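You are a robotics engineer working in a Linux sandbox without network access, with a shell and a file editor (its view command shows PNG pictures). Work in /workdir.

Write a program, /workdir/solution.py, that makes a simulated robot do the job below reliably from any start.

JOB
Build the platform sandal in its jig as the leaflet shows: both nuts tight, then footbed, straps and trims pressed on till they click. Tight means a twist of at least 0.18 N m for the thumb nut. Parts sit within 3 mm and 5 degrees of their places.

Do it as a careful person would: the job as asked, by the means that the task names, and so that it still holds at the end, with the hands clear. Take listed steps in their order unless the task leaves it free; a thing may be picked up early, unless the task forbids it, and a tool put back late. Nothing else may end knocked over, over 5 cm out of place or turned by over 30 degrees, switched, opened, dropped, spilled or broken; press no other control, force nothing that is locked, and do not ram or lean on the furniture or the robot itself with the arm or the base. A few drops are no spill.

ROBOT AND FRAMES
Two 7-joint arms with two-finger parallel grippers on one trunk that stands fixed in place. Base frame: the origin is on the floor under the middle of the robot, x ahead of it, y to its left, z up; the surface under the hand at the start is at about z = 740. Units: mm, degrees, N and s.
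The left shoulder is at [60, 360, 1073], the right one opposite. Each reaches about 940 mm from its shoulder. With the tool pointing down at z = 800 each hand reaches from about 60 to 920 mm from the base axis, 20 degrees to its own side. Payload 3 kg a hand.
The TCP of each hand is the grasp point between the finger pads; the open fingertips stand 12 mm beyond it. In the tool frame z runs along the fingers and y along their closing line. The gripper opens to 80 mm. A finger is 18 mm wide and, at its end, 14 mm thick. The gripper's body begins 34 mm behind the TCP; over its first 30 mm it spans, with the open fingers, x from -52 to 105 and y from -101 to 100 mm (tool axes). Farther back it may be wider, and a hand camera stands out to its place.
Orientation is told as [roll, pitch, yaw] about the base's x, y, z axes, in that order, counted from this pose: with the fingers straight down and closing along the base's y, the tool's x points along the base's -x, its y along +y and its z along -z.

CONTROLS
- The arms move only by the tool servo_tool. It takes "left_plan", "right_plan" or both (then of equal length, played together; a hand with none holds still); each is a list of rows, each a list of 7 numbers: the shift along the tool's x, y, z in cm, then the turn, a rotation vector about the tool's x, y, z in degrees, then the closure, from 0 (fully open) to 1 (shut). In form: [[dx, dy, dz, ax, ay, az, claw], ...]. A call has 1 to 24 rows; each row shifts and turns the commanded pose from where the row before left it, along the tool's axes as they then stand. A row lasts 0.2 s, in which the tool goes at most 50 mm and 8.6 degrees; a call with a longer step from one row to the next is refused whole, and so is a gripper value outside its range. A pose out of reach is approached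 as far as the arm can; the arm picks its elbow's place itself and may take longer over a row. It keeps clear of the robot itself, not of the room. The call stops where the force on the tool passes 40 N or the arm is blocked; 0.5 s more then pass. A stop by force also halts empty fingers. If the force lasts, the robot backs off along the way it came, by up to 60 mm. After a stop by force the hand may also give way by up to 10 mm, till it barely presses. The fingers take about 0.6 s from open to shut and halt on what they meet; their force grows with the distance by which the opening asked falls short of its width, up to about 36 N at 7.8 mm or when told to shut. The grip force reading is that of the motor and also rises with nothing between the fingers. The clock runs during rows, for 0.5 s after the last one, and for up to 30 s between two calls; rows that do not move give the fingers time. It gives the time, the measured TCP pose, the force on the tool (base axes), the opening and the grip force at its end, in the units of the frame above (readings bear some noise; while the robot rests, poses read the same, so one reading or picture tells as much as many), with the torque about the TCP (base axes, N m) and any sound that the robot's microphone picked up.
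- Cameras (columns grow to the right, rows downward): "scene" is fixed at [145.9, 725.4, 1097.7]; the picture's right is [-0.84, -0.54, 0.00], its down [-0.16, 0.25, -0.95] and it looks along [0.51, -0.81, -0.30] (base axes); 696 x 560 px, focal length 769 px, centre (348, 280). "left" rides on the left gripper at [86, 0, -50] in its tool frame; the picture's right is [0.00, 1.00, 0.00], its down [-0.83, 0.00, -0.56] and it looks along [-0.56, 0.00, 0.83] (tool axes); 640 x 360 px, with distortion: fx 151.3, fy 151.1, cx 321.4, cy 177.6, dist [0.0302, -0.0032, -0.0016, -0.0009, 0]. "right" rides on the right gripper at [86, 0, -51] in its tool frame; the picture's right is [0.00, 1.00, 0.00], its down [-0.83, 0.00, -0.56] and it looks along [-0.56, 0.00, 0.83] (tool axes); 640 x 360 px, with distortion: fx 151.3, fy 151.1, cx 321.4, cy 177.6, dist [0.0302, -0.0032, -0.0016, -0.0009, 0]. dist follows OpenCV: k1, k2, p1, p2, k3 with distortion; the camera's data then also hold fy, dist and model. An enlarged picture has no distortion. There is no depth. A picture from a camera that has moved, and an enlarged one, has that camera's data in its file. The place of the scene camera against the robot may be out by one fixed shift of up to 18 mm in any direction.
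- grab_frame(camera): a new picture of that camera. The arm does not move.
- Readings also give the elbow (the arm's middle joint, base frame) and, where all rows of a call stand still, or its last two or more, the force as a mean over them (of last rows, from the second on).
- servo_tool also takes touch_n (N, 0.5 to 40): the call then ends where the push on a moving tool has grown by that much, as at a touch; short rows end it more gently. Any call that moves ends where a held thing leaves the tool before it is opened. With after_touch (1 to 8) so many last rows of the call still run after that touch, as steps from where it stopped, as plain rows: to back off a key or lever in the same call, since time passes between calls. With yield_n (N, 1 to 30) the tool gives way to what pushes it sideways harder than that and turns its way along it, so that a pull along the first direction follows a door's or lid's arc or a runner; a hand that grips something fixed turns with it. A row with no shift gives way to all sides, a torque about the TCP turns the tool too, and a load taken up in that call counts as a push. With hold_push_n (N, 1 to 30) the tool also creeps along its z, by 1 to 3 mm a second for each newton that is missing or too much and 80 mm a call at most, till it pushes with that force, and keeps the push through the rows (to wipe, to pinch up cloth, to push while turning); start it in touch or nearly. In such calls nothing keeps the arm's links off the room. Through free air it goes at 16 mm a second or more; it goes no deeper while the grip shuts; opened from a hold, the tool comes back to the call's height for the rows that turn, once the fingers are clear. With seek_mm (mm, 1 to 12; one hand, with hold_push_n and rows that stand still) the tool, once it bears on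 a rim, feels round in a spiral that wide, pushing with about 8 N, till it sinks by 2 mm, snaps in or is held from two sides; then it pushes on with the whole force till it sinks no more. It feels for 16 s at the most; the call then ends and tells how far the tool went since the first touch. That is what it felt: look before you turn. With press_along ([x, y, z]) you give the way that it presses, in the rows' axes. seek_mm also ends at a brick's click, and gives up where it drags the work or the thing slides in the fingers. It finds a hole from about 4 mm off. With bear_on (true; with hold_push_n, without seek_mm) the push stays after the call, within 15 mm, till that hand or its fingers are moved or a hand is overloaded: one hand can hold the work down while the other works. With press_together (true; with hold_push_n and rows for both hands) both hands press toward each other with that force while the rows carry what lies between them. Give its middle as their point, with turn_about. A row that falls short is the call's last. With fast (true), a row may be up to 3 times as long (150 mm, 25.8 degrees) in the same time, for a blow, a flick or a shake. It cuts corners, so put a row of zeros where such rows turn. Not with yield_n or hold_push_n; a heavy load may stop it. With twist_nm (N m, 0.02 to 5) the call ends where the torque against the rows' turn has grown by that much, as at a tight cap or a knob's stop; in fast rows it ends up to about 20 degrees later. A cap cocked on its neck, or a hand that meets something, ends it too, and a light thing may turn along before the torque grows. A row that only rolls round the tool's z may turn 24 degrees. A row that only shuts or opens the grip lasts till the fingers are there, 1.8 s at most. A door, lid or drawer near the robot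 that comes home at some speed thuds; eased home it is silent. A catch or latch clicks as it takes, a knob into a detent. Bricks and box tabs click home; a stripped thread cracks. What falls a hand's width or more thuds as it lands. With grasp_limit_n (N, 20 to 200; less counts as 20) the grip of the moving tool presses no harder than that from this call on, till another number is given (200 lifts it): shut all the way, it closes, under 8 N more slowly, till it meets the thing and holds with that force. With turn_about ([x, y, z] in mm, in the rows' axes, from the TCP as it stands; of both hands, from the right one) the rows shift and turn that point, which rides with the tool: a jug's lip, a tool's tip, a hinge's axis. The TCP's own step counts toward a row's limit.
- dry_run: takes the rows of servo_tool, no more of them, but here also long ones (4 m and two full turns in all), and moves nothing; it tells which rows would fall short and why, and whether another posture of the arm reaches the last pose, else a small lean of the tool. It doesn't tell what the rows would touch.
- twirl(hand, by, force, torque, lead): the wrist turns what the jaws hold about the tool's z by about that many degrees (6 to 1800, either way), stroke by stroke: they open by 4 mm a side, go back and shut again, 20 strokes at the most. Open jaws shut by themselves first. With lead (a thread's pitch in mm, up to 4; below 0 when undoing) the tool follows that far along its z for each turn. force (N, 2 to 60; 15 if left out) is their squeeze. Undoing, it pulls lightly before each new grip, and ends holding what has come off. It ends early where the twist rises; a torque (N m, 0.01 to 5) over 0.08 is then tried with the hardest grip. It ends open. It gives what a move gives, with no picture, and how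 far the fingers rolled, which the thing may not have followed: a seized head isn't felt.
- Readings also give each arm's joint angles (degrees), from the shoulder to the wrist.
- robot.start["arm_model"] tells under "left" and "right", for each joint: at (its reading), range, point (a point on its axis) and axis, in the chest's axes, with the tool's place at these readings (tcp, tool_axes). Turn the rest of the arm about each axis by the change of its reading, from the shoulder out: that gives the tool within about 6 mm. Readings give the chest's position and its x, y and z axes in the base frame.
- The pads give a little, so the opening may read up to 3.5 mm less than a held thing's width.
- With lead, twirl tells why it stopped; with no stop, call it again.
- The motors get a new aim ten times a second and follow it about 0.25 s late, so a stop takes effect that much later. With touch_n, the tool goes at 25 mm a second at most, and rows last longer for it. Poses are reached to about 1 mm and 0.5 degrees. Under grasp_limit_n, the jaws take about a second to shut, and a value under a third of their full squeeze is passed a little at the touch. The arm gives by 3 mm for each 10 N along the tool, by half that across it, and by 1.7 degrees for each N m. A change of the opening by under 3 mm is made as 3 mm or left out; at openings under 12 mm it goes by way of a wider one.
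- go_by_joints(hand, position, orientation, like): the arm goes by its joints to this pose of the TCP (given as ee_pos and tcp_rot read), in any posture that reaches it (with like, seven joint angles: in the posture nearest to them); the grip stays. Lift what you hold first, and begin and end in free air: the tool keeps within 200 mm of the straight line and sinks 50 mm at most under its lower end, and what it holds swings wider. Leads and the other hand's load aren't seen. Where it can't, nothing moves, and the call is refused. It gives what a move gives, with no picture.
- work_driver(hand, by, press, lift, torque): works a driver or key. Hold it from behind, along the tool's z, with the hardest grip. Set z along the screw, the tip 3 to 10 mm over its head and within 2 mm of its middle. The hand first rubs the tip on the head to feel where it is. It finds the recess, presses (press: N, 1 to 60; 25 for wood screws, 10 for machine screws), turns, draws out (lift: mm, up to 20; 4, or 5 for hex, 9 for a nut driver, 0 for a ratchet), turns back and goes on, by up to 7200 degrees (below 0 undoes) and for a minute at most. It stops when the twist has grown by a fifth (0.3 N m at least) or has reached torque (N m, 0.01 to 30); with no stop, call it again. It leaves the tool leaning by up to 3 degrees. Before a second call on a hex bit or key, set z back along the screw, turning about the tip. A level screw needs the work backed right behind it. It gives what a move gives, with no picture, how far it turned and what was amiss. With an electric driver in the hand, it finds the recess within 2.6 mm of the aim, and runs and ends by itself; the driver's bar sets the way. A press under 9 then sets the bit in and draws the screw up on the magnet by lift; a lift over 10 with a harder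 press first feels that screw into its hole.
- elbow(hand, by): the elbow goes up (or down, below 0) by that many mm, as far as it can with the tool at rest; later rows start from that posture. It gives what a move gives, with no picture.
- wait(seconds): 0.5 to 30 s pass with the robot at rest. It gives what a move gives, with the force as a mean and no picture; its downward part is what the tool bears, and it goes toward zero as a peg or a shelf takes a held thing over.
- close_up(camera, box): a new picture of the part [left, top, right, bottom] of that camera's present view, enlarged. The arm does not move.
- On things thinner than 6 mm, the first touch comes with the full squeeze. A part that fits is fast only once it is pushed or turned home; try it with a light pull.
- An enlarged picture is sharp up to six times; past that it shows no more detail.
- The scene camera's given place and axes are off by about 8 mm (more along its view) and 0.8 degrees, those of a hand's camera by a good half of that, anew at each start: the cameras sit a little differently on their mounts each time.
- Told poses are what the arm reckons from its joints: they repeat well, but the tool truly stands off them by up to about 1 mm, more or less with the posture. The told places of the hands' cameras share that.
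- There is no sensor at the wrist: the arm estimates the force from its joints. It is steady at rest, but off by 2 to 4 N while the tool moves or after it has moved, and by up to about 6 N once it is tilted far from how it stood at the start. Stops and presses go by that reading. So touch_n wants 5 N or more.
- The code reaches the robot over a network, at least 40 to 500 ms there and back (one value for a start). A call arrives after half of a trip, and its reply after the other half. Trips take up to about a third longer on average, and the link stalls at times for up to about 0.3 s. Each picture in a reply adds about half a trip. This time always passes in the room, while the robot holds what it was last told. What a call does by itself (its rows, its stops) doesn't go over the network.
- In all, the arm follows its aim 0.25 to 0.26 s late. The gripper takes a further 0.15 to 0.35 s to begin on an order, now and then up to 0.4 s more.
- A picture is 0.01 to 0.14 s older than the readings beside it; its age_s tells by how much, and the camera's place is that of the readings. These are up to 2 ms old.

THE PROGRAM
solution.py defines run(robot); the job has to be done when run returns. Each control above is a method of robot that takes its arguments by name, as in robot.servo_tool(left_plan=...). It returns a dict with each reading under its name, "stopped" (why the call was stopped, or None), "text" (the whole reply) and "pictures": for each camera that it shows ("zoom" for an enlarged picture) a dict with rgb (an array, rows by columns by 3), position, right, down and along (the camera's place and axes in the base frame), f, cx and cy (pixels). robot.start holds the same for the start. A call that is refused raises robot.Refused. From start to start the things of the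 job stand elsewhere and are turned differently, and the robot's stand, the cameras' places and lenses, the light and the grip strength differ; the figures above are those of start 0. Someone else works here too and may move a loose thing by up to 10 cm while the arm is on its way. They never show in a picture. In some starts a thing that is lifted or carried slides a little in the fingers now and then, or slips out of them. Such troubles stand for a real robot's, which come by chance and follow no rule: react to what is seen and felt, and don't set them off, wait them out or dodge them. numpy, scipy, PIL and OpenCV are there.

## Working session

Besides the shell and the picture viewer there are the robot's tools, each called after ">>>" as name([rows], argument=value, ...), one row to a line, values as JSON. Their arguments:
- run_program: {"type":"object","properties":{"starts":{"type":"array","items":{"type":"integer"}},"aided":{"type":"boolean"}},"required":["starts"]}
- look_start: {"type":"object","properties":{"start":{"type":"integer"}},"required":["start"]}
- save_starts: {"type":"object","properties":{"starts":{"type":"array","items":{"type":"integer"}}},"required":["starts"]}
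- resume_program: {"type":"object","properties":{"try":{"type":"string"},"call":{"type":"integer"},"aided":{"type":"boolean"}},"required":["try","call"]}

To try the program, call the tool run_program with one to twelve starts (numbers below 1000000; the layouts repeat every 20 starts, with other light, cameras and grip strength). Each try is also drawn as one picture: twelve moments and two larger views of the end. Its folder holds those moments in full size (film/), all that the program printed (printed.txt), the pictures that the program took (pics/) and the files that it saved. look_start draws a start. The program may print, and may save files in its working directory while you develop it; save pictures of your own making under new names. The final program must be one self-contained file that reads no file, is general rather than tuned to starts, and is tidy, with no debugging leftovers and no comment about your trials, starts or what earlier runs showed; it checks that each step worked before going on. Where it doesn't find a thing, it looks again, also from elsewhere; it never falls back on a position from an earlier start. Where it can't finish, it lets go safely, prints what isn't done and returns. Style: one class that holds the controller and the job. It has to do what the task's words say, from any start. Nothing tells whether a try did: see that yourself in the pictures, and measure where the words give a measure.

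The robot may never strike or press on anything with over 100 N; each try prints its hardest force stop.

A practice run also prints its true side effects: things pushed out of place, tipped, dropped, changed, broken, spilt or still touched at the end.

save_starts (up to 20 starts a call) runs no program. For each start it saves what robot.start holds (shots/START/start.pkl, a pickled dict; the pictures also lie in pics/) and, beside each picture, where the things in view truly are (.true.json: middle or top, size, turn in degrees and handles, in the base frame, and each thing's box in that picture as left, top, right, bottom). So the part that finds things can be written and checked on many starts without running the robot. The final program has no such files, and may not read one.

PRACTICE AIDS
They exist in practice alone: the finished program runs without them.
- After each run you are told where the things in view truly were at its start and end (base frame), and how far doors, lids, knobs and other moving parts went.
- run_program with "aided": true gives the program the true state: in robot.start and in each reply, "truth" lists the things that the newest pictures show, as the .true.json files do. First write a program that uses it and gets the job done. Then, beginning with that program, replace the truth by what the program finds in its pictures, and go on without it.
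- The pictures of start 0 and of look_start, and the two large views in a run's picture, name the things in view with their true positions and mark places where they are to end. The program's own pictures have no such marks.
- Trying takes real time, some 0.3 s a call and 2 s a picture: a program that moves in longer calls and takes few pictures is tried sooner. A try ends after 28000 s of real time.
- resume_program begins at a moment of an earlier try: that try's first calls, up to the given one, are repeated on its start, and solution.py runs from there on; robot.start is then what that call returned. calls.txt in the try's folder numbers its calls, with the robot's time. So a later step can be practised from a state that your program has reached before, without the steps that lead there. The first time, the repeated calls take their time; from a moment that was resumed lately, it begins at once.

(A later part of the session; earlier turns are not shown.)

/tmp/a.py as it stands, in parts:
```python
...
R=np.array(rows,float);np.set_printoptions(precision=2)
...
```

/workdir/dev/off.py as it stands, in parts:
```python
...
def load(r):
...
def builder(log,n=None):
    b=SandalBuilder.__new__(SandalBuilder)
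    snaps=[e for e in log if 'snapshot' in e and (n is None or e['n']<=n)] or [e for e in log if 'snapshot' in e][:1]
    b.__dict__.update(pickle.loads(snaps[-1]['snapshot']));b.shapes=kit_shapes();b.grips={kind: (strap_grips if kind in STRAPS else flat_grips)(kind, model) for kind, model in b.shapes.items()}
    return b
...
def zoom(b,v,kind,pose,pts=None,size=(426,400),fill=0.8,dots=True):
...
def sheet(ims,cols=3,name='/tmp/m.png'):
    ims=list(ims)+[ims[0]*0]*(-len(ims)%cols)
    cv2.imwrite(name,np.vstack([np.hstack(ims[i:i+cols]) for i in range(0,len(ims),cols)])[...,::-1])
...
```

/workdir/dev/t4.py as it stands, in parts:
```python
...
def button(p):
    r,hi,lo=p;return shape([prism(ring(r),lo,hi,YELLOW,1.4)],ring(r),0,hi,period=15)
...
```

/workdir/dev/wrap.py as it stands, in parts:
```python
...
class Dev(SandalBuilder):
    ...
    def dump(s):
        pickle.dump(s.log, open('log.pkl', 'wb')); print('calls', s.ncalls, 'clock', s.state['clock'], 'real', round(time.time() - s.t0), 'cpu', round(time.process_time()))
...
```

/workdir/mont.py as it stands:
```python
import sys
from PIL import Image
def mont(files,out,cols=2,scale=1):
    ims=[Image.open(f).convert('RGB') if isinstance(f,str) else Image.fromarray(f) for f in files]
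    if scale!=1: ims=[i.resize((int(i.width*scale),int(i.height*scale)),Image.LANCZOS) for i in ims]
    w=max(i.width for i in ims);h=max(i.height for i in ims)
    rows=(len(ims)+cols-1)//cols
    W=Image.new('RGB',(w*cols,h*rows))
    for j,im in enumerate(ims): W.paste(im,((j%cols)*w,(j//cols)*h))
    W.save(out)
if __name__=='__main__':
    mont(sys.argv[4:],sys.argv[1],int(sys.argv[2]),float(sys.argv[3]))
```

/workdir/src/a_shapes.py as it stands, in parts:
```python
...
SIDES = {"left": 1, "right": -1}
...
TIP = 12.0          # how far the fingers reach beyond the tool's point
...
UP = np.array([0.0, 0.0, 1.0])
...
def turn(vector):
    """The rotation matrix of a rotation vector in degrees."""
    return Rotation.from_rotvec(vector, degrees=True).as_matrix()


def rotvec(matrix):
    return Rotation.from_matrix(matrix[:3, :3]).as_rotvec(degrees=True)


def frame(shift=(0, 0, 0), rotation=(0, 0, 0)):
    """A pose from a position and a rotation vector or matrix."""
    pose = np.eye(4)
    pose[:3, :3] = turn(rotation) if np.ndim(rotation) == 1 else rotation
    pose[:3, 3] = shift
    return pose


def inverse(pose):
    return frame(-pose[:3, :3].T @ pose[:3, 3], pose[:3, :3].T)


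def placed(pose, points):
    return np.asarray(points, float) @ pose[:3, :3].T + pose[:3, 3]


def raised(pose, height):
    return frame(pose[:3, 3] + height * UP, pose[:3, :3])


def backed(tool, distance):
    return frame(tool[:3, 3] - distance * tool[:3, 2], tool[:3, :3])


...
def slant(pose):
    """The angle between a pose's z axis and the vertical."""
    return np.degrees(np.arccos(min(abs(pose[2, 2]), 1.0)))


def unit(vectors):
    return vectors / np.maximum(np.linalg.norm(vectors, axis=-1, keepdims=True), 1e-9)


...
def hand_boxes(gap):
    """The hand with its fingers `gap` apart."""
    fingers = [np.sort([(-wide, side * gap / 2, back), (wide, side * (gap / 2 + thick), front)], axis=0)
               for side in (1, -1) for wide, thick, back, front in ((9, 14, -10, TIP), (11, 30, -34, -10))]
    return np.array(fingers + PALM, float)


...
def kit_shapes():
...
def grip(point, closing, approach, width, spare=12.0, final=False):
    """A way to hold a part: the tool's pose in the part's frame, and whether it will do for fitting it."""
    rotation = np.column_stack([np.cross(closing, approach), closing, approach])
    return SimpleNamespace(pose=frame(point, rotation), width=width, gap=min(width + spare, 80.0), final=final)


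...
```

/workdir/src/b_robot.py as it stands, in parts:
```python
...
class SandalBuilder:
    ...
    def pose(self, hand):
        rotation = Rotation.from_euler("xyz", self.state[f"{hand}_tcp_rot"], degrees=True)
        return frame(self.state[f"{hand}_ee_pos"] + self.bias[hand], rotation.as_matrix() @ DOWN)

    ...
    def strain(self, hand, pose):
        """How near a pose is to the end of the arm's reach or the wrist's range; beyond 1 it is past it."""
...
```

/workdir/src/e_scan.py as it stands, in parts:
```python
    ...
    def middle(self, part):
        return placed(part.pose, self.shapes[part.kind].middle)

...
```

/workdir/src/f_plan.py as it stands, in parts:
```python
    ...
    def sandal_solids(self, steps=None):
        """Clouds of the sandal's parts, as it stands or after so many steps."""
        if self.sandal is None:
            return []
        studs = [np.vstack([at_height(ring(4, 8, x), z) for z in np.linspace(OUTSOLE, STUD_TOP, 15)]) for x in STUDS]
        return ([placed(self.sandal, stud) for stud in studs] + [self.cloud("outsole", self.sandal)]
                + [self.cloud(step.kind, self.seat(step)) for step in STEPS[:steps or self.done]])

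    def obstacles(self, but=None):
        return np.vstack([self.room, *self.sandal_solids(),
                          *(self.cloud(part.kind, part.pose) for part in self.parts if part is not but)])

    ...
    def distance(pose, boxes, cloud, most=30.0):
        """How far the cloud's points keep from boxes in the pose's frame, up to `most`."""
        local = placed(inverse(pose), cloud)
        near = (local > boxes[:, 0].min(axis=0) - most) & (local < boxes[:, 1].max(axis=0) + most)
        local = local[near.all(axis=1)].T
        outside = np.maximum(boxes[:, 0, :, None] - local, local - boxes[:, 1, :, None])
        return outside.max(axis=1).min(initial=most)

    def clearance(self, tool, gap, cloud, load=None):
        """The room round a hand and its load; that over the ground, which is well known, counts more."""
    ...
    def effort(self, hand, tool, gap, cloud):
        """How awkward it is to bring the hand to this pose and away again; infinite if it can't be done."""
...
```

```bash
cd /workdir/runs; for s in 026_start44 026_start59 023_start29 023_start27 023_start22; do echo == $s; awk '/STEP 4/{f=1} /STEP 5/{f=0} f' $s/notes.txt | grep -E "hop|feel (6|14|20)|limit" | cut -c1-110 | head -14; done; echo; for s in 026_start40 023_start34; do echo == $s; awk '/STEP 2/{f=1} /STEP 3/{f=0} f' $s/notes.txt | grep -E "hop|feel (6|14|20)|limit" | cut -c1-110 | head -24; done
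```

```text
== 026_start44
283 t510   feel 6 True [-0.1  0.   2.3] [-1.3, -0.1, -1.0] None
299 t536   feel 6 True [-0.5 -0.4  8.6] [1.3, 1.0, -0.7] None
299 t536    hop 0 [0. 0. 0.] [ -0.4  -0.5 -18.6] 18.6 False
304 t541   feel 6 False [-0.4  0.1  0.3] [1.1, 0.1, 0.4] None
304 t541    hop 1 [ 0.4 -0.5  0. ] [  0.6  -0.9 -10.3] 10.3 False
305 t543   feel 14 False [-0.2 -0.2  2.1] [0.7, 0.5, 3.0] None
== 026_start59
190 t306   feel 6 True [ 0.4 -0.1  9.9] [-1.3, 0.7, 0.0] None
190 t306    hop 0 [0. 0. 0.] [ -0.    0.3 -19.9] 19.9 False
195 t310   feel 6 False [-0.1  0.2  0.3] [0.7, 0.3, -0.5] None
195 t310    hop 1 [ 0.4 -0.5  0. ] [  0.6  -0.6 -10.3] 10.3 False
196 t312   feel 14 False [ 0.  -0.2  2.5] [-1.9, 3.1, 5.4] None
== 023_start29
436 t695   feel 6 False [-0.2 -0.5  0.7] [-0.9, -0.8, 1.8] None
436 t695    hop 0 [0. 0. 0.] [ -0.4  -0.2 -10.7] 10.7 False
437 t696   feel 20 False [ 0.1 -1.   7.3] [-4.0, 0.5, 15.0] None
442 t702   feel 6 True [ 0.6 -0.9 10.9] [0.8, -0.2, 1.1] None
442 t702    hop 1 [ 0.4 -0.5  0. ] [  0.4   0.1 -20.9] 20.9 False
447 t708   feel 6 False [-0.4 -0.5  0.8] [-3.2, -0.4, 4.4] None
447 t708    hop 2 [-0.9  0.1 -0. ] [ -0.8  -0.3 -10.8] 10.8 False
448 t709   feel 20 False [-0.7 -0.3  1.5] [-2.5, -0.6, 5.4] None
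== 023_start27
347 t496   feel 6 False [-0.2  0.1  1. ] [-2.0, 2.0, 3.4] None
347 t496    hop 0 [0. 0. 0.] [  0.1  -0.2 -11. ] 11.0 False
348 t498   feel 20 False [-0.4 -0.7  7.7] [-5.1, 3.6, 15.5] None
353 t502   feel 6 False [-0.   0.1 -0.1] [0.4, 0.3, 1.8] None
353 t502    hop 1 [ 0.4 -0.5 -0. ] [ 0.2 -0.5 -9.9] 9.9 False
354 t504   feel 20 False [-0.2 -0.4  1.9] [-1.6, 0.9, 5.4] None
== 023_start22
276 t352   feel 6 False [0.4 0.2 1.3] [0.0, 0.1, 3.6] None
292 t378   feel 6 False [ 0.   0.8 -0.7] [1.6, -2.0, 0.3] None
292 t378    hop 0 [0. 0. 0.] [ 0.6 -0.1 -9.4] 9.3 False
293 t379    ! servo_tool  stopped in row 4 (left hand): the force on the tool passed its limit at 40 N (the re
293 t379   feel 20 True [0.1 1.  9.5] [2.5, -1.0, 3.1] None
298 t384   feel 6 False [-0.4 -0.5  1.6] [0.9, -3.0, 0.5] None
298 t384    hop 1 [ 0.4 -0.5 -0. ] [ -0.3  -0.9 -11.5] 11.6 False
299 t386    ! servo_tool  stopped in row 4 (left hand): the force on the tool passed its limit at 40 N (the re
299 t386   feel 20 True [ 0.2 -1.5 11.2] [1.0, -2.1, 2.0] None
300 t386    ! servo_tool  stopped in row 1 (left hand): the force on the tool passed its limit at 40 N (the re
300 t386 TROUBLE ['carry_out', 'carry_out', 'lower', 'move'] Trouble('the left arm did not get through (stoppe
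303 t394   feel 6 False [-0.3 -0.6  1. ] [1.8, 0.0, 0.5] None
369 t490   feel 6 False [-0.7 -0.6 -0. ] [1.6, -3.8, -0.6] None
369 t490    hop 0 [0. 0. 0.] [ -0.6  -0.7 -10. ] 10.0 False

== 026_start40
174 t257   feel 6 False [-0.5  0.6  0.3] [-0.5, -1.0, 0.6] None
174 t257    hop 0 [0. 0. 0.] [  0.6  -0.6 -34.3] 34.3 False
175 t259   feel 14 True [-0.2  0.5 31.2] [-0.5, -1.2, 0.4] None
180 t264   feel 6 False [-0.2 -0.4  0.3] [-0.6, -1.3, 0.4] None
180 t264    hop 1 [ 0.4 -0.5  0. ] [  1.7  -0.6 -34.3] 34.3 False
181 t265   feel 14 True [ 0.1 -0.3 31.5] [0.5, -0.6, 0.2] None
186 t270   feel 6 True [ 0.9  0.1 11.7] [0.2, -0.8, -0.7] None
186 t270    hop 2 [-0.9  0.1 -0.1] [  3.1   1.2 -45.6] 45.7 False
191 t274   feel 6 True [-0.5  0.4 11.7] [0.3, 0.1, -0.6] None
191 t274    hop 3 [0.9 0.7 0.1] [  5.4   0.4 -45.4] 45.7 False
196 t279   feel 6 False [0.6 0.1 0. ] [-1.1, -0.9, 0.2] None
196 t279    hop 4 [-0.2 -1.3 -0. ] [  3.1  -0.5 -33.9] 34.0 False
197 t282   feel 14 False [ 0.8 -0.3  2.4] [-2.9, 1.2, 5.7] None
== 023_start34
142 t204   feel 6 True [-0.3 -0.1 11.4] [-0.1, 1.4, 0.2] None
142 t204    hop 0 [0. 0. 0.] [ -0.   -0.4 -45.4] 45.4 False
147 t209   feel 6 True [ 0.4 -0.2 12.2] [-1.0, 1.0, -0.1] None
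147 t209    hop 1 [ 0.4 -0.5  0. ] [  0.4  -0.1 -46.2] 46.2 False
152 t214   feel 6 True [-0.   0.2 11.8] [-0.6, 1.3, -0.2] None
152 t214    hop 2 [-0.9  0.1 -0. ] [ -0.5  -0.  -45.8] 45.8 False
157 t218   feel 6 True [ 0.4 -0.4 11.8] [1.2, -0.1, 0.6] None
157 t218    hop 3 [0.9 0.7 0. ] [  0.8   1.1 -45.8] 45.8 False
162 t224   feel 6 True [-0.2  0.3 11.2] [-0.4, 0.7, -1.1] None
162 t224    hop 4 [-0.2 -1.3 -0. ] [  0.4  -1.6 -45.2] 45.2 False
167 t228   feel 6 True [-0.3 -0.2 11.9] [0.2, 0.7, 1.1] None
167 t228    hop 5 [-0.8  1.2 -0. ] [ -0.7   1.  -45.9] 45.9 False
172 t233   feel 6 True [ 0.7 -0.  11.7] [-0.2, -0.3, 1.3] None
172 t233    hop 6 [ 1.5 -0.4  0. ] [  1.9   0.3 -45.7] 45.7 False
177 t238   feel 6 True [-0.  -0.2 11.7] [1.3, 0.8, 0.0] None
177 t238    hop 7 [-1.5 -0.8 -0. ] [ -1.3  -0.8 -45.7] 45.7 False
182 t243   feel 6 True [-0.1  0.1 11.7] [-0.2, -0.9, -0.5] None
182 t243    hop 8 [0.6 1.7 0. ] [  1.1   1.6 -45.7] 45.7 False
187 t248   feel 6 False [-0.  -0.7 -0. ] [-0.4, 0.5, -0.7] None
187 t248    hop 9 [ 0.7 -1.8  0. ] [  0.3  -1.8 -34. ] 34.0 False
188 t251   feel 20 False [ 0.4 -0.6  2.4] [-0.9, 1.1, 4.7] None
```

```bash
cd /workdir/dev; cat >> /tmp/a.py <<'E'
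ok=np.linalg.norm(R[:,10:12]-R[:,6:8],axis=1)<5
ok&=R[:,2]>0
for w in (0,.25,.5,.75,1):
    e=((1-w)*R[:,10:12]+w*R[:,4:6]-R[:,6:8])[ok];print(w,np.sqrt((e**2).mean(0)),np.percentile(np.linalg.norm(e,axis=1),[50,90,97]))
# quality of sits by kind
import collections
Q=collections.defaultdict(list)
for d in sorted(glob.glob('/workdir/runs/02[3-6]*')):
    log=pickle.load(open(d+'/log.pkl','rb'));vs={e['n']:e for e in log if 'view' in e}
    names={'blue layer':'layer','yellow layer':'layer','footbed':'footbed','nut':'nut','toe strap':'toe strap','instep strap':'instep','daisy':'daisy','button':'button'}
    sh=kit_shapes() if 'sh' not in dir() else sh
    for e in log:
        if e.get('fit') in names and len(e['views'])==1 and e['views'][0] in vs:
            v=vs[e['views'][0]]
            if ('sits' in v['tag'] or 'perched' in v['tag']) and v['truth']:
                c=placed(e['pose'],sh[e['fit']].middle)
                ds=[(np.linalg.norm(c-t['centre']),t.get('tilt',0)) for t in v['truth'] if names[e['fit']] in t['name'] and 'centre' in t]
                good=bool(ds) and min(ds)[0]<5 and min(ds)[1]<12
                Q[names[e['fit']],'sits' if 'sits' in v['tag'] else 'perch',good].append(e['q'])
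for k in sorted(Q): q=np.sort(Q[k]);print(k,len(q),q[:6] if k[2] else q[-6:],np.median(q).round(2))
E
python - < /tmp/a.py | tail -42 | cut -c1-200
```

```text
left same 39 hit 0.85 sandal err [-2.91 -4.9 ] [ 9.09 14.77] load err [-0.09 -0.42] [0.52 0.47] rel [-2.82 -4.48] [ 9.23 14.74] top-out [ 0.28 -0.05] [0.64 0.45] board rel [-3.16 -4.84] [ 9.42 15.01]
left new 57 hit 0.82 sandal err [ 0.23 -0.16] [0.59 0.73] load err [-0.04 -0.53] [0.62 0.62] rel [0.27 0.37] [0.86 0.91] top-out [ 0.25 -0.04] [0.57 0.59] board rel [-0.07  0.21] [0.72 0.62]
right same 39 hit 0.85 sandal err [ 0.16 -0.2 ] [0.63 0.64] load err [0.09 0.12] [0.61 0.76] rel [ 0.07 -0.32] [0.71 0.85] top-out [ 0.08 -0.23] [0.53 0.66] board rel [-0.23 -0.41] [0.66 0.76]
right new 51 hit 0.9 sandal err [-0.46 -1.42] [3.72 6.32] load err [0.02 0.17] [0.61 0.88] rel [-0.48 -1.59] [3.77 6.42] top-out [-0.04  0.  ] [0.34 0.4 ] board rel [-0.58 -1.77] [3.88 6.53]
0 0.7 56 0.9285714285714286
0.7 1.2 57 0.9473684210526315
1.2 1.7 41 0.8292682926829268
1.7 2.2 14 0.7142857142857143
2.2 9 11 0.6363636363636364
0 [0.67 0.78] [0.8  1.48 1.93]
0.25 [0.65 0.75] [0.79 1.42 1.82]
0.5 [0.68 0.78] [0.84 1.5  1.91]
0.75 [0.75 0.86] [0.94 1.69 2.2 ]
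1 [0.86 0.98] [1.13 1.97 2.55]
('button', 'perch', np.False_) 26 [0.46 0.46 0.46 0.46 0.46 0.47] 0.42
('button', 'sits', True) 22 [0.69 0.74 0.74 0.75 0.77 0.78] 0.83
('daisy', 'perch', np.False_) 4 [0.29 0.3  0.34 0.36] 0.32
('daisy', 'sits', True) 23 [0.7  0.71 0.72 0.72 0.72 0.73] 0.74
('footbed', 'perch', np.False_) 6 [0.29 0.36 0.37 0.39 0.4  0.42] 0.38
('footbed', 'sits', True) 123 [0.48 0.49 0.51 0.51 0.52 0.52] 0.66
('instep', 'perch', np.False_) 12 [0.13 0.14 0.15 0.16 0.17 0.2 ] 0.13
('instep', 'sits', True) 24 [0.58 0.61 0.61 0.63 0.63 0.64] 0.69
('layer', 'perch', np.False_) 550 [0.48 0.49 0.49 0.5  0.53 0.59] 0.29
('layer', 'perch', True) 9 [0.58 0.7  0.8  0.81 0.82 0.85] 0.82
('layer', 'sits', np.False_) 13 [0.41 0.42 0.47 0.48 0.48 0.52] 0.4
('layer', 'sits', True) 230 [0.6  0.66 0.66 0.67 0.68 0.68] 0.84
('nut', 'perch', np.False_) 102 [0.78 0.79 0.8  0.8  0.81 0.81] 0.44
('nut', 'sits', True) 58 [0.71 0.72 0.72 0.73 0.73 0.74] 0.83
('toe strap', 'perch', np.False_) 6 [0.04 0.11 0.11 0.18 0.25 0.32] 0.15
('toe strap', 'sits', True) 26 [0.73 0.74 0.76 0.77 0.77 0.78] 0.84
```

```bash
cd /workdir/dev; tail -22 ../runs/026_start46/notes.txt | cut -c1-200; cat > /tmp/a.py <<'E'
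from off import *
log,V=load('026_start46')
b=builder(log)
print(b.done,[(p.kind,b.middle(p)) for p in b.parts],b.sandal[:3,3])
p=[p for p in b.parts if p.kind=='daisy'][0]
cloud=b.obstacles(but=p)
sand=np.vstack(b.sandal_solids())
for hand in SIDES:
  for pitch in (20,24,28,32,36,42,48):
    for yaw in (60,75,90,105,120):
        closing=turn([0,0,yaw])[:,0]
        for s in (1,-1):
            approach=turn(s*pitch*closing)@-UP
            if approach[0]>0: continue
            for c in (closing,-closing):
                pt=(*p.pose[:2,3],p.pose[2,3]+3.5-TIP*approach[2]+9*np.linalg.norm(approach[:2]))
                g=grip(pt,c,approach,38)
                t=g.pose
                a=b.distance(t,hand_boxes(50),sand)
                if a>-3: print(hand,pitch,yaw,'sandal',round(a,1),'room',round(b.clearance(t,50,b.room),1),round(b.distance(t,hand_boxes(50),b.room),1),'strain',round(max(b.strain(hand,q) for q in (t,backed(t,100),raised(t,110))),2),'eff',round(b.effort(hand,t,50,cloud),1))
E
python - < /tmp/a.py | cut -c1-200
```

```text
366 t914    hop 1 [ 0.3 -0.5 -0.3] [-2.1 -0.6 -2.9] 3.6 False
367 t916    press 12 -0.3000000000000682 [0.0, 0.1, 11.3] None
368 t918    ! servo_tool snap 
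368 t918    press 20 -1.3999999999999773 [-1.9, 3.1, 19.4] snap
375 t930   sight footbed q0.18 [ 1.   0.1 -1.7] [-0.7  0.2 -0.2]
376 t930   sight instep strap q0.70 [ 0.5 -0.2  0.2] [ 0.4  0.3 -0.2]
376 t930 STEP 10 daisy 
380 t941   inspect [0.79, 0.79, 0.8, 0.79, 0.79, 0.81] [ 1.7 -1.3 -0.1] [-0.  -0.   0.3]
382 t943   inspect [0.21, 0.24, 0.21] [0. 0. 0.] [0. 0. 0.]
382 t943 TROUBLE ['fetch', 'reach_for', 'inspect', 'inspect'] Trouble('the daisy is not where it was')
382 t943 STEP 10 daisy AGAIN
423 t1014 survey [('dai', 636, -108, 757, 0.78), ('but', 565, -348, 755, 0.73)]
423 t1014 TROUBLE ['attempt', 'carry_out', 'carry_out', 'fetch'] Trouble('no hand can take the daisy where it lies')
423 t1014 STEP 10 daisy AGAIN
459 t1072 survey [('dai', 637, -110, 757, 0.76), ('but', 565, -347, 755, 0.64)]
459 t1072 TROUBLE ['attempt', 'carry_out', 'carry_out', 'fetch'] Trouble('no hand can take the daisy where it lies')
459 t1072 STEP 10 daisy AGAIN
501 t1152 survey [('dai', 636, -110, 757, 0.81), ('but', 565, -347, 755, 0.72)]
501 t1152 TROUBLE ['attempt', 'carry_out', 'carry_out', 'fetch'] Trouble('no hand can take the daisy where it lies')
501 t1152 STEP 10 daisy AGAIN
536 t1207 survey [('but', 564, -348, 755, 0.82), ('dai', 638, -108, 757, 0.77)]
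536 t1207 TROUBLE ['attempt', 'carry_out', 'carry_out', 'fetch'] Trouble('no hand can take the daisy where it lies')
10 [('button', array([ 563.7, -348.5,  755.3])), ('daisy', array([ 638. , -108.3,  756.9]))] [ 579.6 -131.9  750.1]
left 20 90 sandal -2.3 room 6.1 6.1 strain 1.18 eff inf
left 24 90 sandal 0.9 room -1.3 6.1 strain 1.28 eff inf
left 24 105 sandal -1.5 room 1.4 9.0 strain 1.16 eff inf
left 28 90 sandal 3.8 room -15.6 6.9 strain 1.37 eff inf
left 28 105 sandal 0.8 room -12.7 9.0 strain 1.23 eff inf
left 32 90 sandal 6.4 room -33.1 7.6 strain 1.46 eff inf
left 32 105 sandal 3.3 room -33.1 9.0 strain 1.31 eff inf
left 36 75 sandal -0.7 room -66.1 13.5 strain 1.67 eff inf
left 36 90 sandal 8.7 room -66.1 8.1 strain 1.55 eff inf
left 36 105 sandal 5.5 room -66.1 9.0 strain 1.38 eff inf
left 36 120 sandal -2.7 room -66.1 8.6 strain 1.18 eff inf
left 42 75 sandal 1.3 room -114.9 8.0 strain 1.82 eff inf
left 42 90 sandal 9.6 room -114.9 8.6 strain 1.68 eff inf
left 42 105 sandal 5.0 room -114.9 8.4 strain 1.5 eff inf
left 42 120 sandal -0.3 room -114.9 6.7 strain 1.27 eff inf
left 48 75 sandal 2.5 room -162.2 -6.7 strain 1.96 eff inf
left 48 90 sandal 8.1 room -162.2 3.0 strain 1.81 eff inf
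left 48 105 sandal 4.0 room -162.2 -7.4 strain 1.61 eff inf
left 48 120 sandal -0.3 room -162.2 -6.1 strain 1.35 eff inf
right 20 90 sandal -2.3 room 6.1 6.1 strain 0.74 eff inf
right 24 90 sandal 0.9 room -1.3 6.1 strain 0.78 eff inf
right 24 105 sandal -1.5 room 1.4 9.0 strain 0.84 eff inf
right 28 90 sandal 3.8 room -15.6 6.9 strain 0.89 eff inf
right 28 105 sandal 0.8 room -12.7 9.0 strain 0.93 eff inf
right 32 90 sandal 6.4 room -33.1 7.6 strain 0.99 eff inf
right 32 105 sandal 3.3 room -33.1 9.0 strain 1.04 eff inf
right 36 75 sandal -0.7 room -66.1 13.5 strain 0.98 eff inf
right 36 90 sandal 8.7 room -66.1 8.1 strain 1.09 eff inf
right 36 105 sandal 5.5 room -66.1 9.0 strain 1.15 eff inf
right 36 120 sandal -2.7 room -66.1 8.6 strain 1.16 eff inf
right 42 75 sandal 1.3 room -114.9 8.0 strain 1.12 eff inf
right 42 90 sandal 9.6 room -114.9 8.6 strain 1.24 eff inf
right 42 105 sandal 5.0 room -114.9 8.4 strain 1.31 eff inf
right 42 120 sandal -0.3 room -114.9 6.7 strain 1.31 eff inf
right 48 75 sandal 2.5 room -162.2 -6.7 strain 1.25 eff inf
right 48 90 sandal 8.1 room -162.2 3.0 strain 1.39 eff inf
right 48 105 sandal 4.0 room -162.2 -7.4 strain 1.46 eff inf
right 48 120 sandal -0.3 room -162.2 -6.1 strain 1.47 eff inf
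```

```bash
cd /workdir/dev; cat > /tmp/a.py <<'E'
from off import *
s=pickle.load(open(sorted(glob.glob('/workdir/shots/*/start.pkl'))[0],'rb'))
def fk(hand,q):
    m=s['arm_model'][hand];T=np.eye(4);out=[]
    for at,p,a,qi in zip(m['at'],m['point'],m['axis'],q):
        R=turn(np.array(a)*(qi-at));p=np.array(p,float)
        out.append((placed(T,p),T[:3,:3]@np.array(a)))
        T=T@frame(p-R@p,R)
    return out,placed(T,m['tcp'])
A=[]
for d in sorted(glob.glob('/workdir/runs/02[3-6]*')):
    log=pickle.load(open(d+'/log.pkl','rb'))
    for e in log:
        if e.get('control')=='servo_tool':
            h='left' if 'left_plan' in e['args'] else 'right';r=e['reply']
            J,t=fk(h,r[h+'_joint angles'])
            a=J[6][1];p7=J[6][0];p6,a6=J[5]
            u=np.cross(a,a6);u*=np.sign(u@(p6-p7))
            sh=J[0][0]-p7;sh=unit(sh-a*(sh@a))
            A.append((np.degrees(np.arccos(np.clip(u@sh,-1,1))),*r[h+'_ee_pos'],np.degrees(np.arccos(abs(a[2]))),*r[h+'_joint angles']))
A=np.array(A);print(len(A),np.percentile(A[:,0],[50,90,99,99.9,100]))
m=A[:,3]<900;print(np.percentile(A[m,0],[50,90,99,99.9,100]))
m=(A[:,3]<900)&(A[:,1]>630);print(np.percentile(A[m,0],[50,90,99,99.9,100]))
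print(A[m][np.argsort(-A[m,0])[:150:10]].round())
print(s['arm_model']['left'])
E
python - < /tmp/a.py | cut -c1-900
```

```text
17448 [  6.3  19.5  42.3  70.  115.4]
[ 10.   21.6  47.9  94.  115.4]
[ 9.3 19.3 31.5 90.6 95.1]
[[  95.  643.  121.  766.   45.   11.   41.   11.  112. -133.   24.  -37.]
 [  63.  740.   84.  767.   40.    3.   55.   21.   91. -103.   25.  -74.]
 [  39.  667.  134.  765.   45.   43.   60.   -2.   77.  -75.   31.  -69.]
 [  34.  678.   49.  798.   45.   32.   53.   10.   84.  -74.   52.  -59.]
 [  32.  642.  -47.  893.   20.   74.   44.  -42.  102.   52.   32.   27.]
 [  29.  688. -160.  863.    1.  -30.   52.   56.  100.  -52.   56. -163.]
 [  28.  645.    5.  844.   32.   11.   38.   22.  110.   39.   14. -128.]
 [  28.  690.  -52.  795.    0.  -13.   65.   52.   85.  -56.   59. -126.]
 [  27.  655.  135.  796.   45.   37.   63.   17.   68.  -72.   62.  -62.]
 [  26.  655.  -41.  854.   32.   19.   40.   16.  102.   39.   19. -126.]
 [  25.  660. -318.  768.    1.  -28.   44.   32.  112.  -39.   35.   22.]
 [  25.  755. -345.  765.   15.   12.   49.  -12.   96.   41.   30.  -75.]
 [  25.  820.   66.  779.   24.    6.   67.   24.   66.  -53.   35. -124.]
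 [  24.  735. -106.  818.    0.  -14.   63.   50.   80.  -51.   61.  -95.]
 [  24.  735. -104.  769.    0.  -11.   66.   44.   78.  -51.   56.  -95.]]
{'at': [8.54, -14.21, 7.78, 136.62, 2.24, 57.5, 14.86], 'range': [[-164.0, 164.0], [-99.0, 99.0], [-164.0, 164.0], [6.0, 174.0], [-164.0, 164.0], [-33.0, 179.0], [-209.0, 119.0]], 'point': [[60.0, 360.0, 0.0], [60.0, 360.0, 0.0], [-16.7, 371.5, 306.3], [60.0, 348.7, 326.4], [414.9, 251.1, 189.5], [414.9, 251.1, 189.5], [500.0, 228.5, 82.4]], 'axis': [[0.0, 0.0, -1.0], [0.1485, 0.9889, 0.0], [0.2427, -0.0365, -0.9694], [0.2769, 0.9603, 0.0332], [-0.815, 0.2164, 0.5376], [0.2568, 0.9665, 0.0002], [0.0004, -0.0003, 1.0]], 'slides': [False, False, False, False, False, False, False], 'tcp': [499.9, 228.6, -17.6], 'tool_axes': [[-1.0, 0.0004, 0.0004], [0.0004, 1.0, 0.0003], [-0.0004, 0.0003, -1.0]]}<stdin>:20: RuntimeWarning: invalid value encountered in arccos
```

```bash
cd /workdir/runs; for s in 026_start54 026_start52; do echo == $s; awk '/STEP 11/{f=1} f' $s/notes.txt | grep -v inspect | cut -c1-150 | head -75; done
```

```text
== 026_start54
520 t1175 STEP 11 button 
527 t1189   feel 10 True [ 0.2 -0.2  0.3] [-1.4, 0.2, 2.3] None
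527 t1189 take button right w 22.0 [ 568. -296.  762.   -2.    5.   30.] cost 3.6
530 t1192   load q0.21 [-0.3 -0.2  0.6] [  0.1 -10.9   0. ] gap 21.0
532 t1195   sight plate q0.76 [-0.   0.8 -0. ] [-0. -0.  0.]
534 t1196   load q0.84 [-0.  -0.1  0.1] [0.1 0.  0. ] gap 21.0
536 t1199   feel 6 True [ 0.8 -0.1  5.1] [-1.1, 0.2, 1.6] None
536 t1199    hop 0 [0. 0. 0.] [ 0.6 -0.8 -3.1] 3.1 False
537 t1201    press 12 -0.10000000000002274 [-2.0, -1.2, 13.0] None
538 t1203    press 20 -1.0 [-4.1, -2.8, 19.2] None
539 t1205    press 26 -1.3999999999999773 [-6.8, -5.0, 27.4] None
540 t1208    press 30 -7.0 [-6.8, -6.6, 29.7] None
541 t1210    press 30 -7.0 [-7.1, -7.0, 29.8] None
543 t1213 TROUBLE ['attempt', 'attempt', 'carry_out', 'carry_out'] Trouble('the button did not click home')
543 t1213 STEP 11 button AGAIN
545 t1216 set_down [ 568. -296.  762.   -2.    5.   30.]
547 t1222   feel 6 True [0.3 0.9 1. ] [-0.9, 1.2, 1.6] None
553 t1228   sight button q0.43 [ 0.5  0.2 -0.3] [0.  0.1 1. ]
554 t1228   sight button q0.33 [ 0.8 -0.1  0. ] [0.  0.  0.3]
585 t1268 survey [('but', 572, -295, 755, 0.86)]
591 t1279   feel 10 False [0.  0.1 0.4] [-0.2, -0.1, 0.8] None
591 t1279 take button right w 22.0 [ 573. -293.  762.   -4.    1.   78.] cost 3.6
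594 t1282   load q0.20 [-0.6 -0.2  0.8] [  0.1 -10.4   0. ] gap 21.0
596 t1284   sight plate q0.75 [ 0.3  0.6 -0. ] [-0. -0.  0.]
598 t1286   load q0.81 [-0.2 -0.1  0.1] [0.1 0.2 0. ] gap 21.0
600 t1288   feel 6 True [-0.6  0.4  4.9] [-0.4, 1.0, 1.4] None
600 t1288    hop 0 [0. 0. 0.] [ 0.2  0.6 -2.9] 2.9 False
601 t1290    press 12 0.0 [-1.8, -0.5, 10.5] None
602 t1293    press 20 -0.8000000000000682 [-5.3, -3.1, 20.7] None
603 t1295    press 26 -1.1000000000000227 [-6.5, -4.5, 26.5] None
604 t1297    press 30 -6.899999999999977 [-7.2, -5.3, 30.7] None
605 t1299    press 30 -7.0 [-7.0, -5.0, 29.1] None
607 t1302 TROUBLE ['attempt', 'attempt', 'carry_out', 'carry_out'] Trouble('the button did not click home')
607 t1302 STEP 11 button AGAIN
609 t1305 set_down [ 573. -293.  762.   -4.    1.   78.]
611 t1310   feel 6 True [0.4 0.6 2.9] [-1.2, -0.1, 2.3] None
617 t1316   sight button q0.42 [-0.3 -1.7 -0.9] [-0.   0.6  0.4]
618 t1316   sight button q0.41 [-0.1 -0.4 -0.1] [-0.3  0.   0.4]
649 t1357 survey [('but', 573, -292, 755, 0.62)]
655 t1369   feel 10 False [-0.3  0.1  0.4] [-1.9, 1.3, 1.6] None
655 t1369 take button right w 22.0 [ 575. -291.  762.   -3.    4.   45.] cost 3.6
658 t1372   load q0.23 [-0.6 -0.2  0.9] [  0.1 -10.4   0. ] gap 20.8
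660 t1374   sight plate q0.68 [ 0.6  0.7 -0. ] [-0. -0.  0.]
662 t1376   load q0.87 [-0.2 -0.1  0.2] [0.1 0.1 0. ] gap 20.8
664 t1379   feel 6 True [0.2 0.4 5.4] [-1.2, 0.3, 0.8] None
664 t1379    hop 0 [0. 0. 0.] [ 0.2 -0.2 -3.4] 3.4 False
667 t1382   feel 6 True [0.3 0.  5.1] [-0.8, 0.3, 1.0] None
667 t1382    hop 1 [-0.4  0.5 -0.1] [ 0.1  0.2 -3.1] 3.1 False
668 t1385    press 12 -0.10000000000002274 [-1.8, -1.2, 12.0] None
669 t1387    press 20 -0.8999999999999773 [-4.1, -3.3, 20.1] None
670 t1389    press 26 -7.0 [-5.4, -4.1, 26.1] None
671 t1391    press 30 -7.399999999999977 [-6.0, -4.7, 29.5] None
672 t1394    press 30 -7.399999999999977 [-4.2, -4.3, 29.7] None
674 t1397 TROUBLE ['attempt', 'attempt', 'carry_out', 'carry_out'] Trouble('the button did not click home')
674 t1397 STEP 11 button AGAIN
676 t1399 set_down [ 575. -291.  762.   -3.    4.   45.]
678 t1404   feel 6 True [-0.2  0.1  1.3] [-1.7, 0.5, 2.2] None
684 t1412   sight button q0.30 [-0.9  0.1 -0.3] [ 0.  0. -0.]
685 t1412   sight button q0.33 [ 0.6 -1.   0.5] [-0.4 -0.1 -0.3]
715 t1454 survey [('but', 573, -290, 755, 0.8)]
721 t1464   feel 10 False [-0.3  0.5  1. ] [-0.8, 0.7, 0.3] None
721 t1464 take button right w 22.0 [ 575. -289.  762.   -3.    3.   59.] cost 3.6
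724 t1466   load q0.77 [ 0.3 -0.3  0.5] [ 0.2 -0.3 -0. ] gap 20.8
726 t1469   sight plate q0.76 [0.6 1.2 0. ] [-0. -0.  0.]
728 t1470   load q0.82 [ 0.3 -0.1 -0.2] [ 0.1 -1.9  0. ] gap 20.8
730 t1474    ! servo_tool snap stopped in row 3 (right hand): the force on the tool changed by as much as was asked; the commanded pose now lies on th
730 t1474   feel 6 True [0.4 0.1 1.7] [-1.0, 0.3, 1.7] snap
730 t1474    hop 0 [0. 0. 0.] [-0.1 -0.4  0.3] -0.3 True
736 t1478   sight footbed q0.04 [ 0.8  1.2 -1.6] [0.3 0.1 0.5]
737 t1478   sight button q0.88 [ 0.6  1.5 -0.6] [ 0.1 -0.   0.1]
== 026_start52
516 t1273 STEP 11 button 
522 t1290   feel 10 False [-0.  -0.2  0.7] [0.3, 0.6, 0.7] None
522 t1290 take button right w 22.0 [564. 137. 762.  -4.  -3. 135.] cost 3.5
525 t1292   load q0.86 [-0.1  0.6 -0.2] [-0.3 -1.7  0. ] gap 21.1
527 t1295   sight plate q0.65 [-0.3  0.9  0. ] [-0.  0.  0.]
529 t1297   load q0.34 [-0.1  0.   1.7] [  0.  -10.7  -0. ] gap 21.1
531 t1300   feel 6 True [ 0.1 -0.1  5.1] [-1.4, 1.6, 0.9] None
531 t1300    hop 0 [0. 0. 0.] [ 0.8 -0.1 -3. ] 3.1 False
532 t1303    press 12 0.0 [-2.2, 0.3, 10.3] None
533 t1305    press 20 -1.6999999999999318 [-6.3, -3.7, 18.7] None
534 t1307    press 26 -7.199999999999932 [-6.6, -5.9, 25.8] None
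535 t1310    press 30 -7.600000000000023 [-8.7, -5.5, 29.8] None
536 t1312    press 30 -7.600000000000023 [-8.4, -5.5, 28.4] None
538 t1316 TROUBLE ['attempt', 'attempt', 'carry_out', 'carry_out'] Trouble('the button did not click home')
538 t1316 STEP 11 button AGAIN
540 t1318 set_down [564. 137. 762.  -4.  -3. 135.]
542 t1324   feel 6 True [0.6 0.3 1.7] [-1.0, 2.3, 0.1] None
548 t1331   sight button q0.46 [-0.9 -0.7  0.6] [-0.4  0.   0.3]
549 t1331   sight button q0.46 [-0.7 -0.7 -1.1] [-0.2  0.3 -1.2]
578 t1377 survey [('but', 561, 139, 755, 0.77)]
584 t1394   feel 10 False [ 0.6  0.3 -1.1] [-0.6, 1.6, 0.2] None
584 t1394 take button right w 22.0 [561. 140. 764.  -0.   0.  61.] cost 3.5
587 t1396   load q0.83 [-1.   0.5  0.1] [-0.3  1.9  0. ] gap 20.8
589 t1399   sight plate q0.65 [-0.1  1.6  0. ] [-0.  0.  0.]
591 t1401   load q0.83 [ 0.3  0.1 -0.3] [-0.1 -1.6  0. ] gap 20.7
593 t1404    ! servo_tool snap stopped in row 3 (right hand): the force on the tool changed by as much as was asked; the commanded pose now lies on th
593 t1404   feel 6 True [-0.5  0.1  2.4] [-1.9, 2.4, -4.5] snap
593 t1404    hop 0 [0. 0. 0.] [-0.1  0.5 -0.4] 0.4 True
599 t1411   sight footbed q0.55 [ 0.4  1.5 -1.9] [ 0.3 -0.1  0.5]
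600 t1411   sight button q0.83 [-0.   1.9 -0.6] [ 0.1 -0.1 -0.4]
```

```bash
cd /workdir/dev; cat > /tmp/a.py <<'E'
from off import *
names={'blue layer':'layer','yellow layer':'layer','footbed':'footbed','nut':'nut','toe strap':'toe strap','instep strap':'instep','daisy':'daisy','button':'button'}
sh=kit_shapes()
for d in sorted(glob.glob('/workdir/runs/02[3-6]*')):
    log=pickle.load(open(d+'/log.pkl','rb'))
    for i,v in enumerate(log):
        if 'view' in v and 'check_load' in v['tag']:
            F=[]
            for e in log[i+1:]:
                if 'fit' not in e: break
                F.append(e)
            if len(F)>1:
                best=max(F[1:],key=lambda e:e['q']);k=F[0]['fit']
                if best['q']>F[0]['q']+0.05:
                    dl=inverse(v['view']['tool'])@best['pose']@inverse(F[0]['guess'])@v['view']['tool']
                    c=placed(best['pose'],sh[k].middle);c0=placed(F[0]['pose'],sh[k].middle)
                    T=[t for t in v['truth'] or [] if names[k] in t['name'] and 'centre' in t]
                    t=min(T,key=lambda t:np.linalg.norm(c-t['centre'])) if T else None
                    print(d[-11:],v['n'],k,'q0 %.2f best %.2f'%(F[0]['q'],best['q']),dl[:3,3],rotvec(dl)[1].round(),'slant',slant(F[0]['pose']).round(),slant(best['pose']).round(),'true',t and t['tilt'],t and (np.linalg.norm(c0-t['centre']).round(1),np.linalg.norm(c-t['centre']).round(1)))
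E
python - < /tmp/a.py | sed 's/np.float64//g' | cut -c1-200
```

```text
023_start20 556 toe strap q0 0.42 best 0.58 [-0.2  0.1  1.1] 7.0 slant 2.0 7.0 true 4 ((2.5), (0.4))
023_start22 100 blue layer q0 0.38 best 0.91 [ 6.6 -0.1  1.5] -4.0 slant 2.0 4.0 true 4 ((7.3), (1.8))
023_start22 822 toe strap q0 0.43 best 0.85 [-0.5  0.2  1.1] 4.0 slant 2.0 5.0 true 5 ((3.0), (1.1))
024_start33 500 button q0 0.62 best 0.77 [-0.5  0.1 -0.2] -10.0 slant 2.0 6.0 true 1 ((3.3), (4.3))
025_start22 117 yellow layer q0 0.61 best 0.93 [ 6.1 -0.   1.2] -2.0 slant 2.0 2.0 true 3 ((3.4), (0.6))
025_start22 823 toe strap q0 0.71 best 0.80 [1.8 0.2 1.8] 1.0 slant 2.0 1.0 true 2 ((2.1), (0.7))
025_start29 1231 button q0 0.47 best 0.76 [-4.  -0.1  0.9] -13.0 slant 2.0 9.0 true 3 ((3.5), (9.0))
025_start31 264 blue layer q0 0.65 best 0.90 [ 1.9  0.1 -1.7] -11.0 slant 6.0 10.0 true 12 ((6.6), (1.4))
025_start31 1013 instep strap q0 0.73 best 0.80 [-1.3  0.   1.6] 4.0 slant 1.0 3.0 true 3 ((2.9), (1.9))
025_start33 92 blue layer q0 0.66 best 0.89 [6.  0.  0.6] -3.0 slant 3.0 3.0 true 3 ((4.7), (0.8))
026_start44 486 instep strap q0 0.74 best 0.84 [-0.8 -0.   1.2] 4.0 slant 1.0 4.0 true 4 ((1.0), (0.6))
026_start46 164 button q0 0.67 best 0.81 [-0.4 -0.1 -0.2] -12.0 slant 4.0 6.0 true 1 ((2.6), (4.4))
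026_start46 364 instep strap q0 0.75 best 0.81 [-0.6  0.1  0.7] 4.0 slant 0.0 4.0 true 4 ((2.5), (2.2))
026_start49 283 button q0 0.52 best 0.77 [-0.9 -0.3 -1.8] -13.0 slant 5.0 9.0 true 4 ((4.1), (5.2))
026_start52 244 button q0 0.36 best 0.80 [-4.3  0.1  2.4] -10.0 slant 0.0 10.0 true 0 ((3.4), (7.3))
026_start52 529 button q0 0.75 best 0.85 [-0.1  0.   1.7] -11.0 slant 1.0 11.0 true 3 ((3.5), (5.2))
026_start53 710 instep strap q0 0.72 best 0.78 [-1.8  0.   3. ] 5.0 slant 0.0 6.0 true 6 ((3.2), (2.1))
026_start54 530 button q0 0.65 best 0.83 [-0.3 -0.2  0.6] -11.0 slant 4.0 6.0 true 1 ((4.1), (5.5))
026_start54 594 button q0 0.74 best 0.81 [-0.6 -0.2  0.8] -10.0 slant 2.0 7.0 true 0 ((3.6), (5.5))
026_start54 658 button q0 0.67 best 0.86 [-0.6 -0.2  0.9] -10.0 slant 5.0 5.0 true 0 ((3.1), (4.7))
026_start55 177 yellow layer q0 0.51 best 0.86 [6.3 0.  0.8] -4.0 slant 3.0 3.0 true 3 ((5.3), (1.7))
026_start55 384 toe strap q0 0.46 best 0.66 [-5.1  0.  -0.6] -2.0 slant 90.0 89.0 true 91 ((0.3), (4.1))
026_start55 440 instep strap q0 0.42 best 0.59 [-6.1  0.   6.6] -11.0 slant 88.0 79.0 true 90 ((16.8), (6.8))
026_start55 514 instep strap q0 0.66 best 0.77 [-0.3  0.   1.5] 4.0 slant 2.0 4.0 true 4 ((2.8), (1.5))
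026_start59 361 toe strap q0 0.62 best 0.75 [-0.5  0.2  1.2] 5.0 slant 0.0 5.0 true 5 ((2.0), (0.9))
```

```bash
cd /workdir/dev; cat > /tmp/a.py <<'E'
from off import *
ims=[]
for run,ns in (('026_start54',(530,594,724)),('026_start52',(244,525,529)),('026_start53',(208,)),('025_start29',(1231,)),('026_start49',(283,))):
    log,V=load(run);b=builder(log)
    for n in ns:
        v=[v for v in V if v.n==n][0]
        F=[e for e in log if e.get('fit')=='button' and e['views']==[n]]
        im=zoom(b,v,'button',F[0]['pose'],size=(400,330),fill=0.6)
        cv2.putText(im,f"{run[-2:]} {n} q{F[0]['q']:.2f}",(5,20),0,0.6,(255,255,255),2)
        ims.append(im)
sheet(ims,3)
E
python - < /tmp/a.py
```

```text
(no output)
```

View /tmp/m.png

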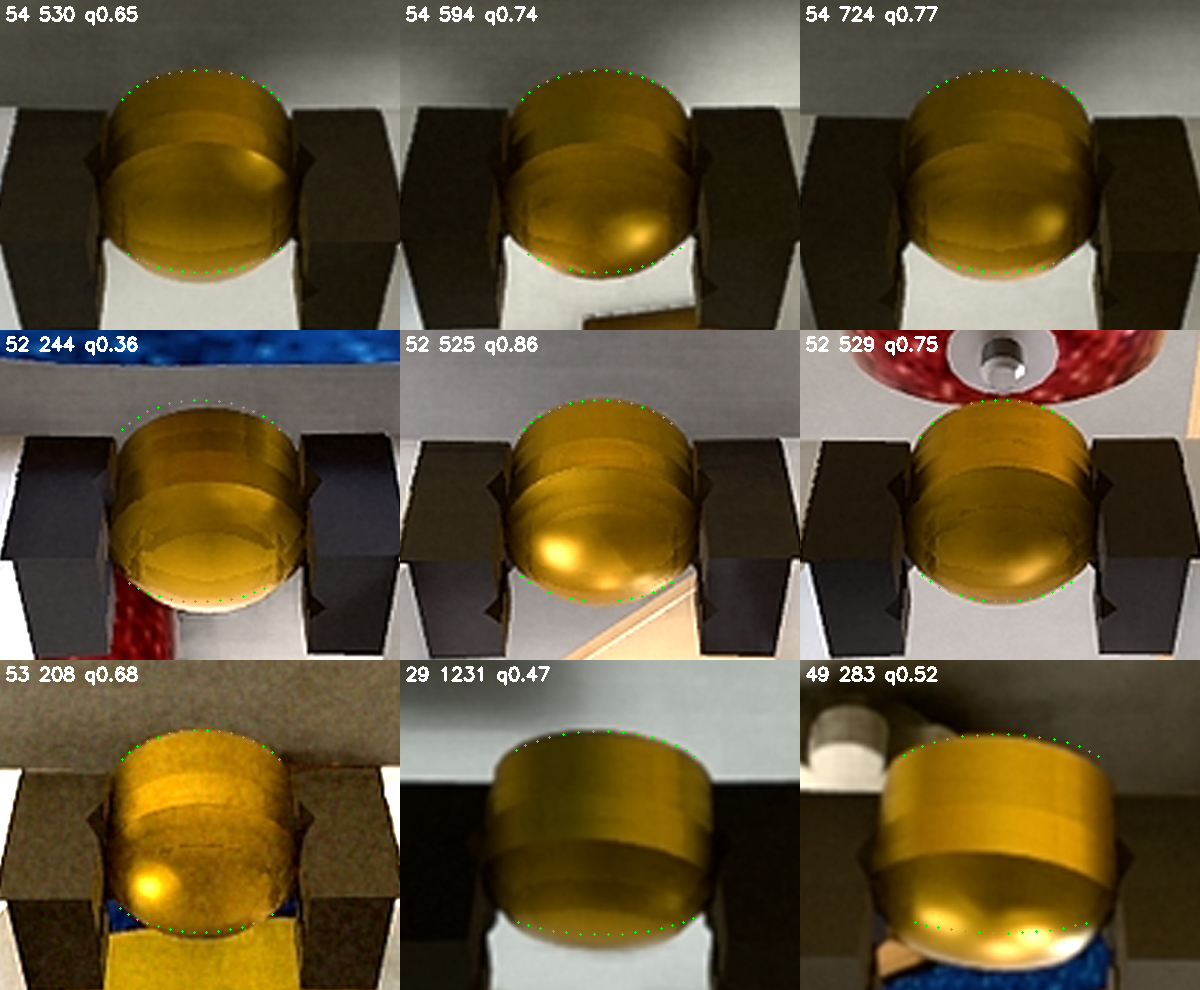

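```bash
cd /workdir/dev; cat > /tmp/a.py <<'E'
from off import *
import pickle
sh=kit_shapes()
cases=[]
for d in sorted(glob.glob('/workdir/runs/02[3-6]*')):
    log,V=load(d);vs={v.n:v for v in V};seen=set()
    for e in log:
        if e.get('fit')=='button' and len(e['views'])==1 and e['views'][0] not in seen:
            v=vs[e['views'][0]];seen.add(v.n)
            T=[t for t in v.truth or [] if 'button' in t['name']]
            if not T or T[0]['tilt']>4: continue
            t=T[0]
            if np.linalg.norm(placed(e['guess'],(0,0,7))-t['centre'])>5: continue
            tag='held' if 'check_load' in v.tag else 'inspect' if 'inspect' in v.tag else 'sits' if 'sits' in v.tag else 'survey' if 'sightings' in v.tag else None
            if tag: v.truth=None;cases.append((d[-11:],tag,v,e['guess'],t))
print(len(cases),Counter(c[1] for c in cases),cases[0][4])
pickle.dump(cases,open('/tmp/button.pkl','wb'))
E
python - < /tmp/a.py
```

```text
712 Counter({'survey': 500, 'inspect': 116, 'held': 74, 'sits': 22}) {'name': 'strap button', 'centre': [646.0, -154.0, 757.0], 'size': [22.0, 22.0, 14.0], 'yaw': 84.0, 'tilt': 0, 'foot_top_z': [750.0, 764.0]}
```

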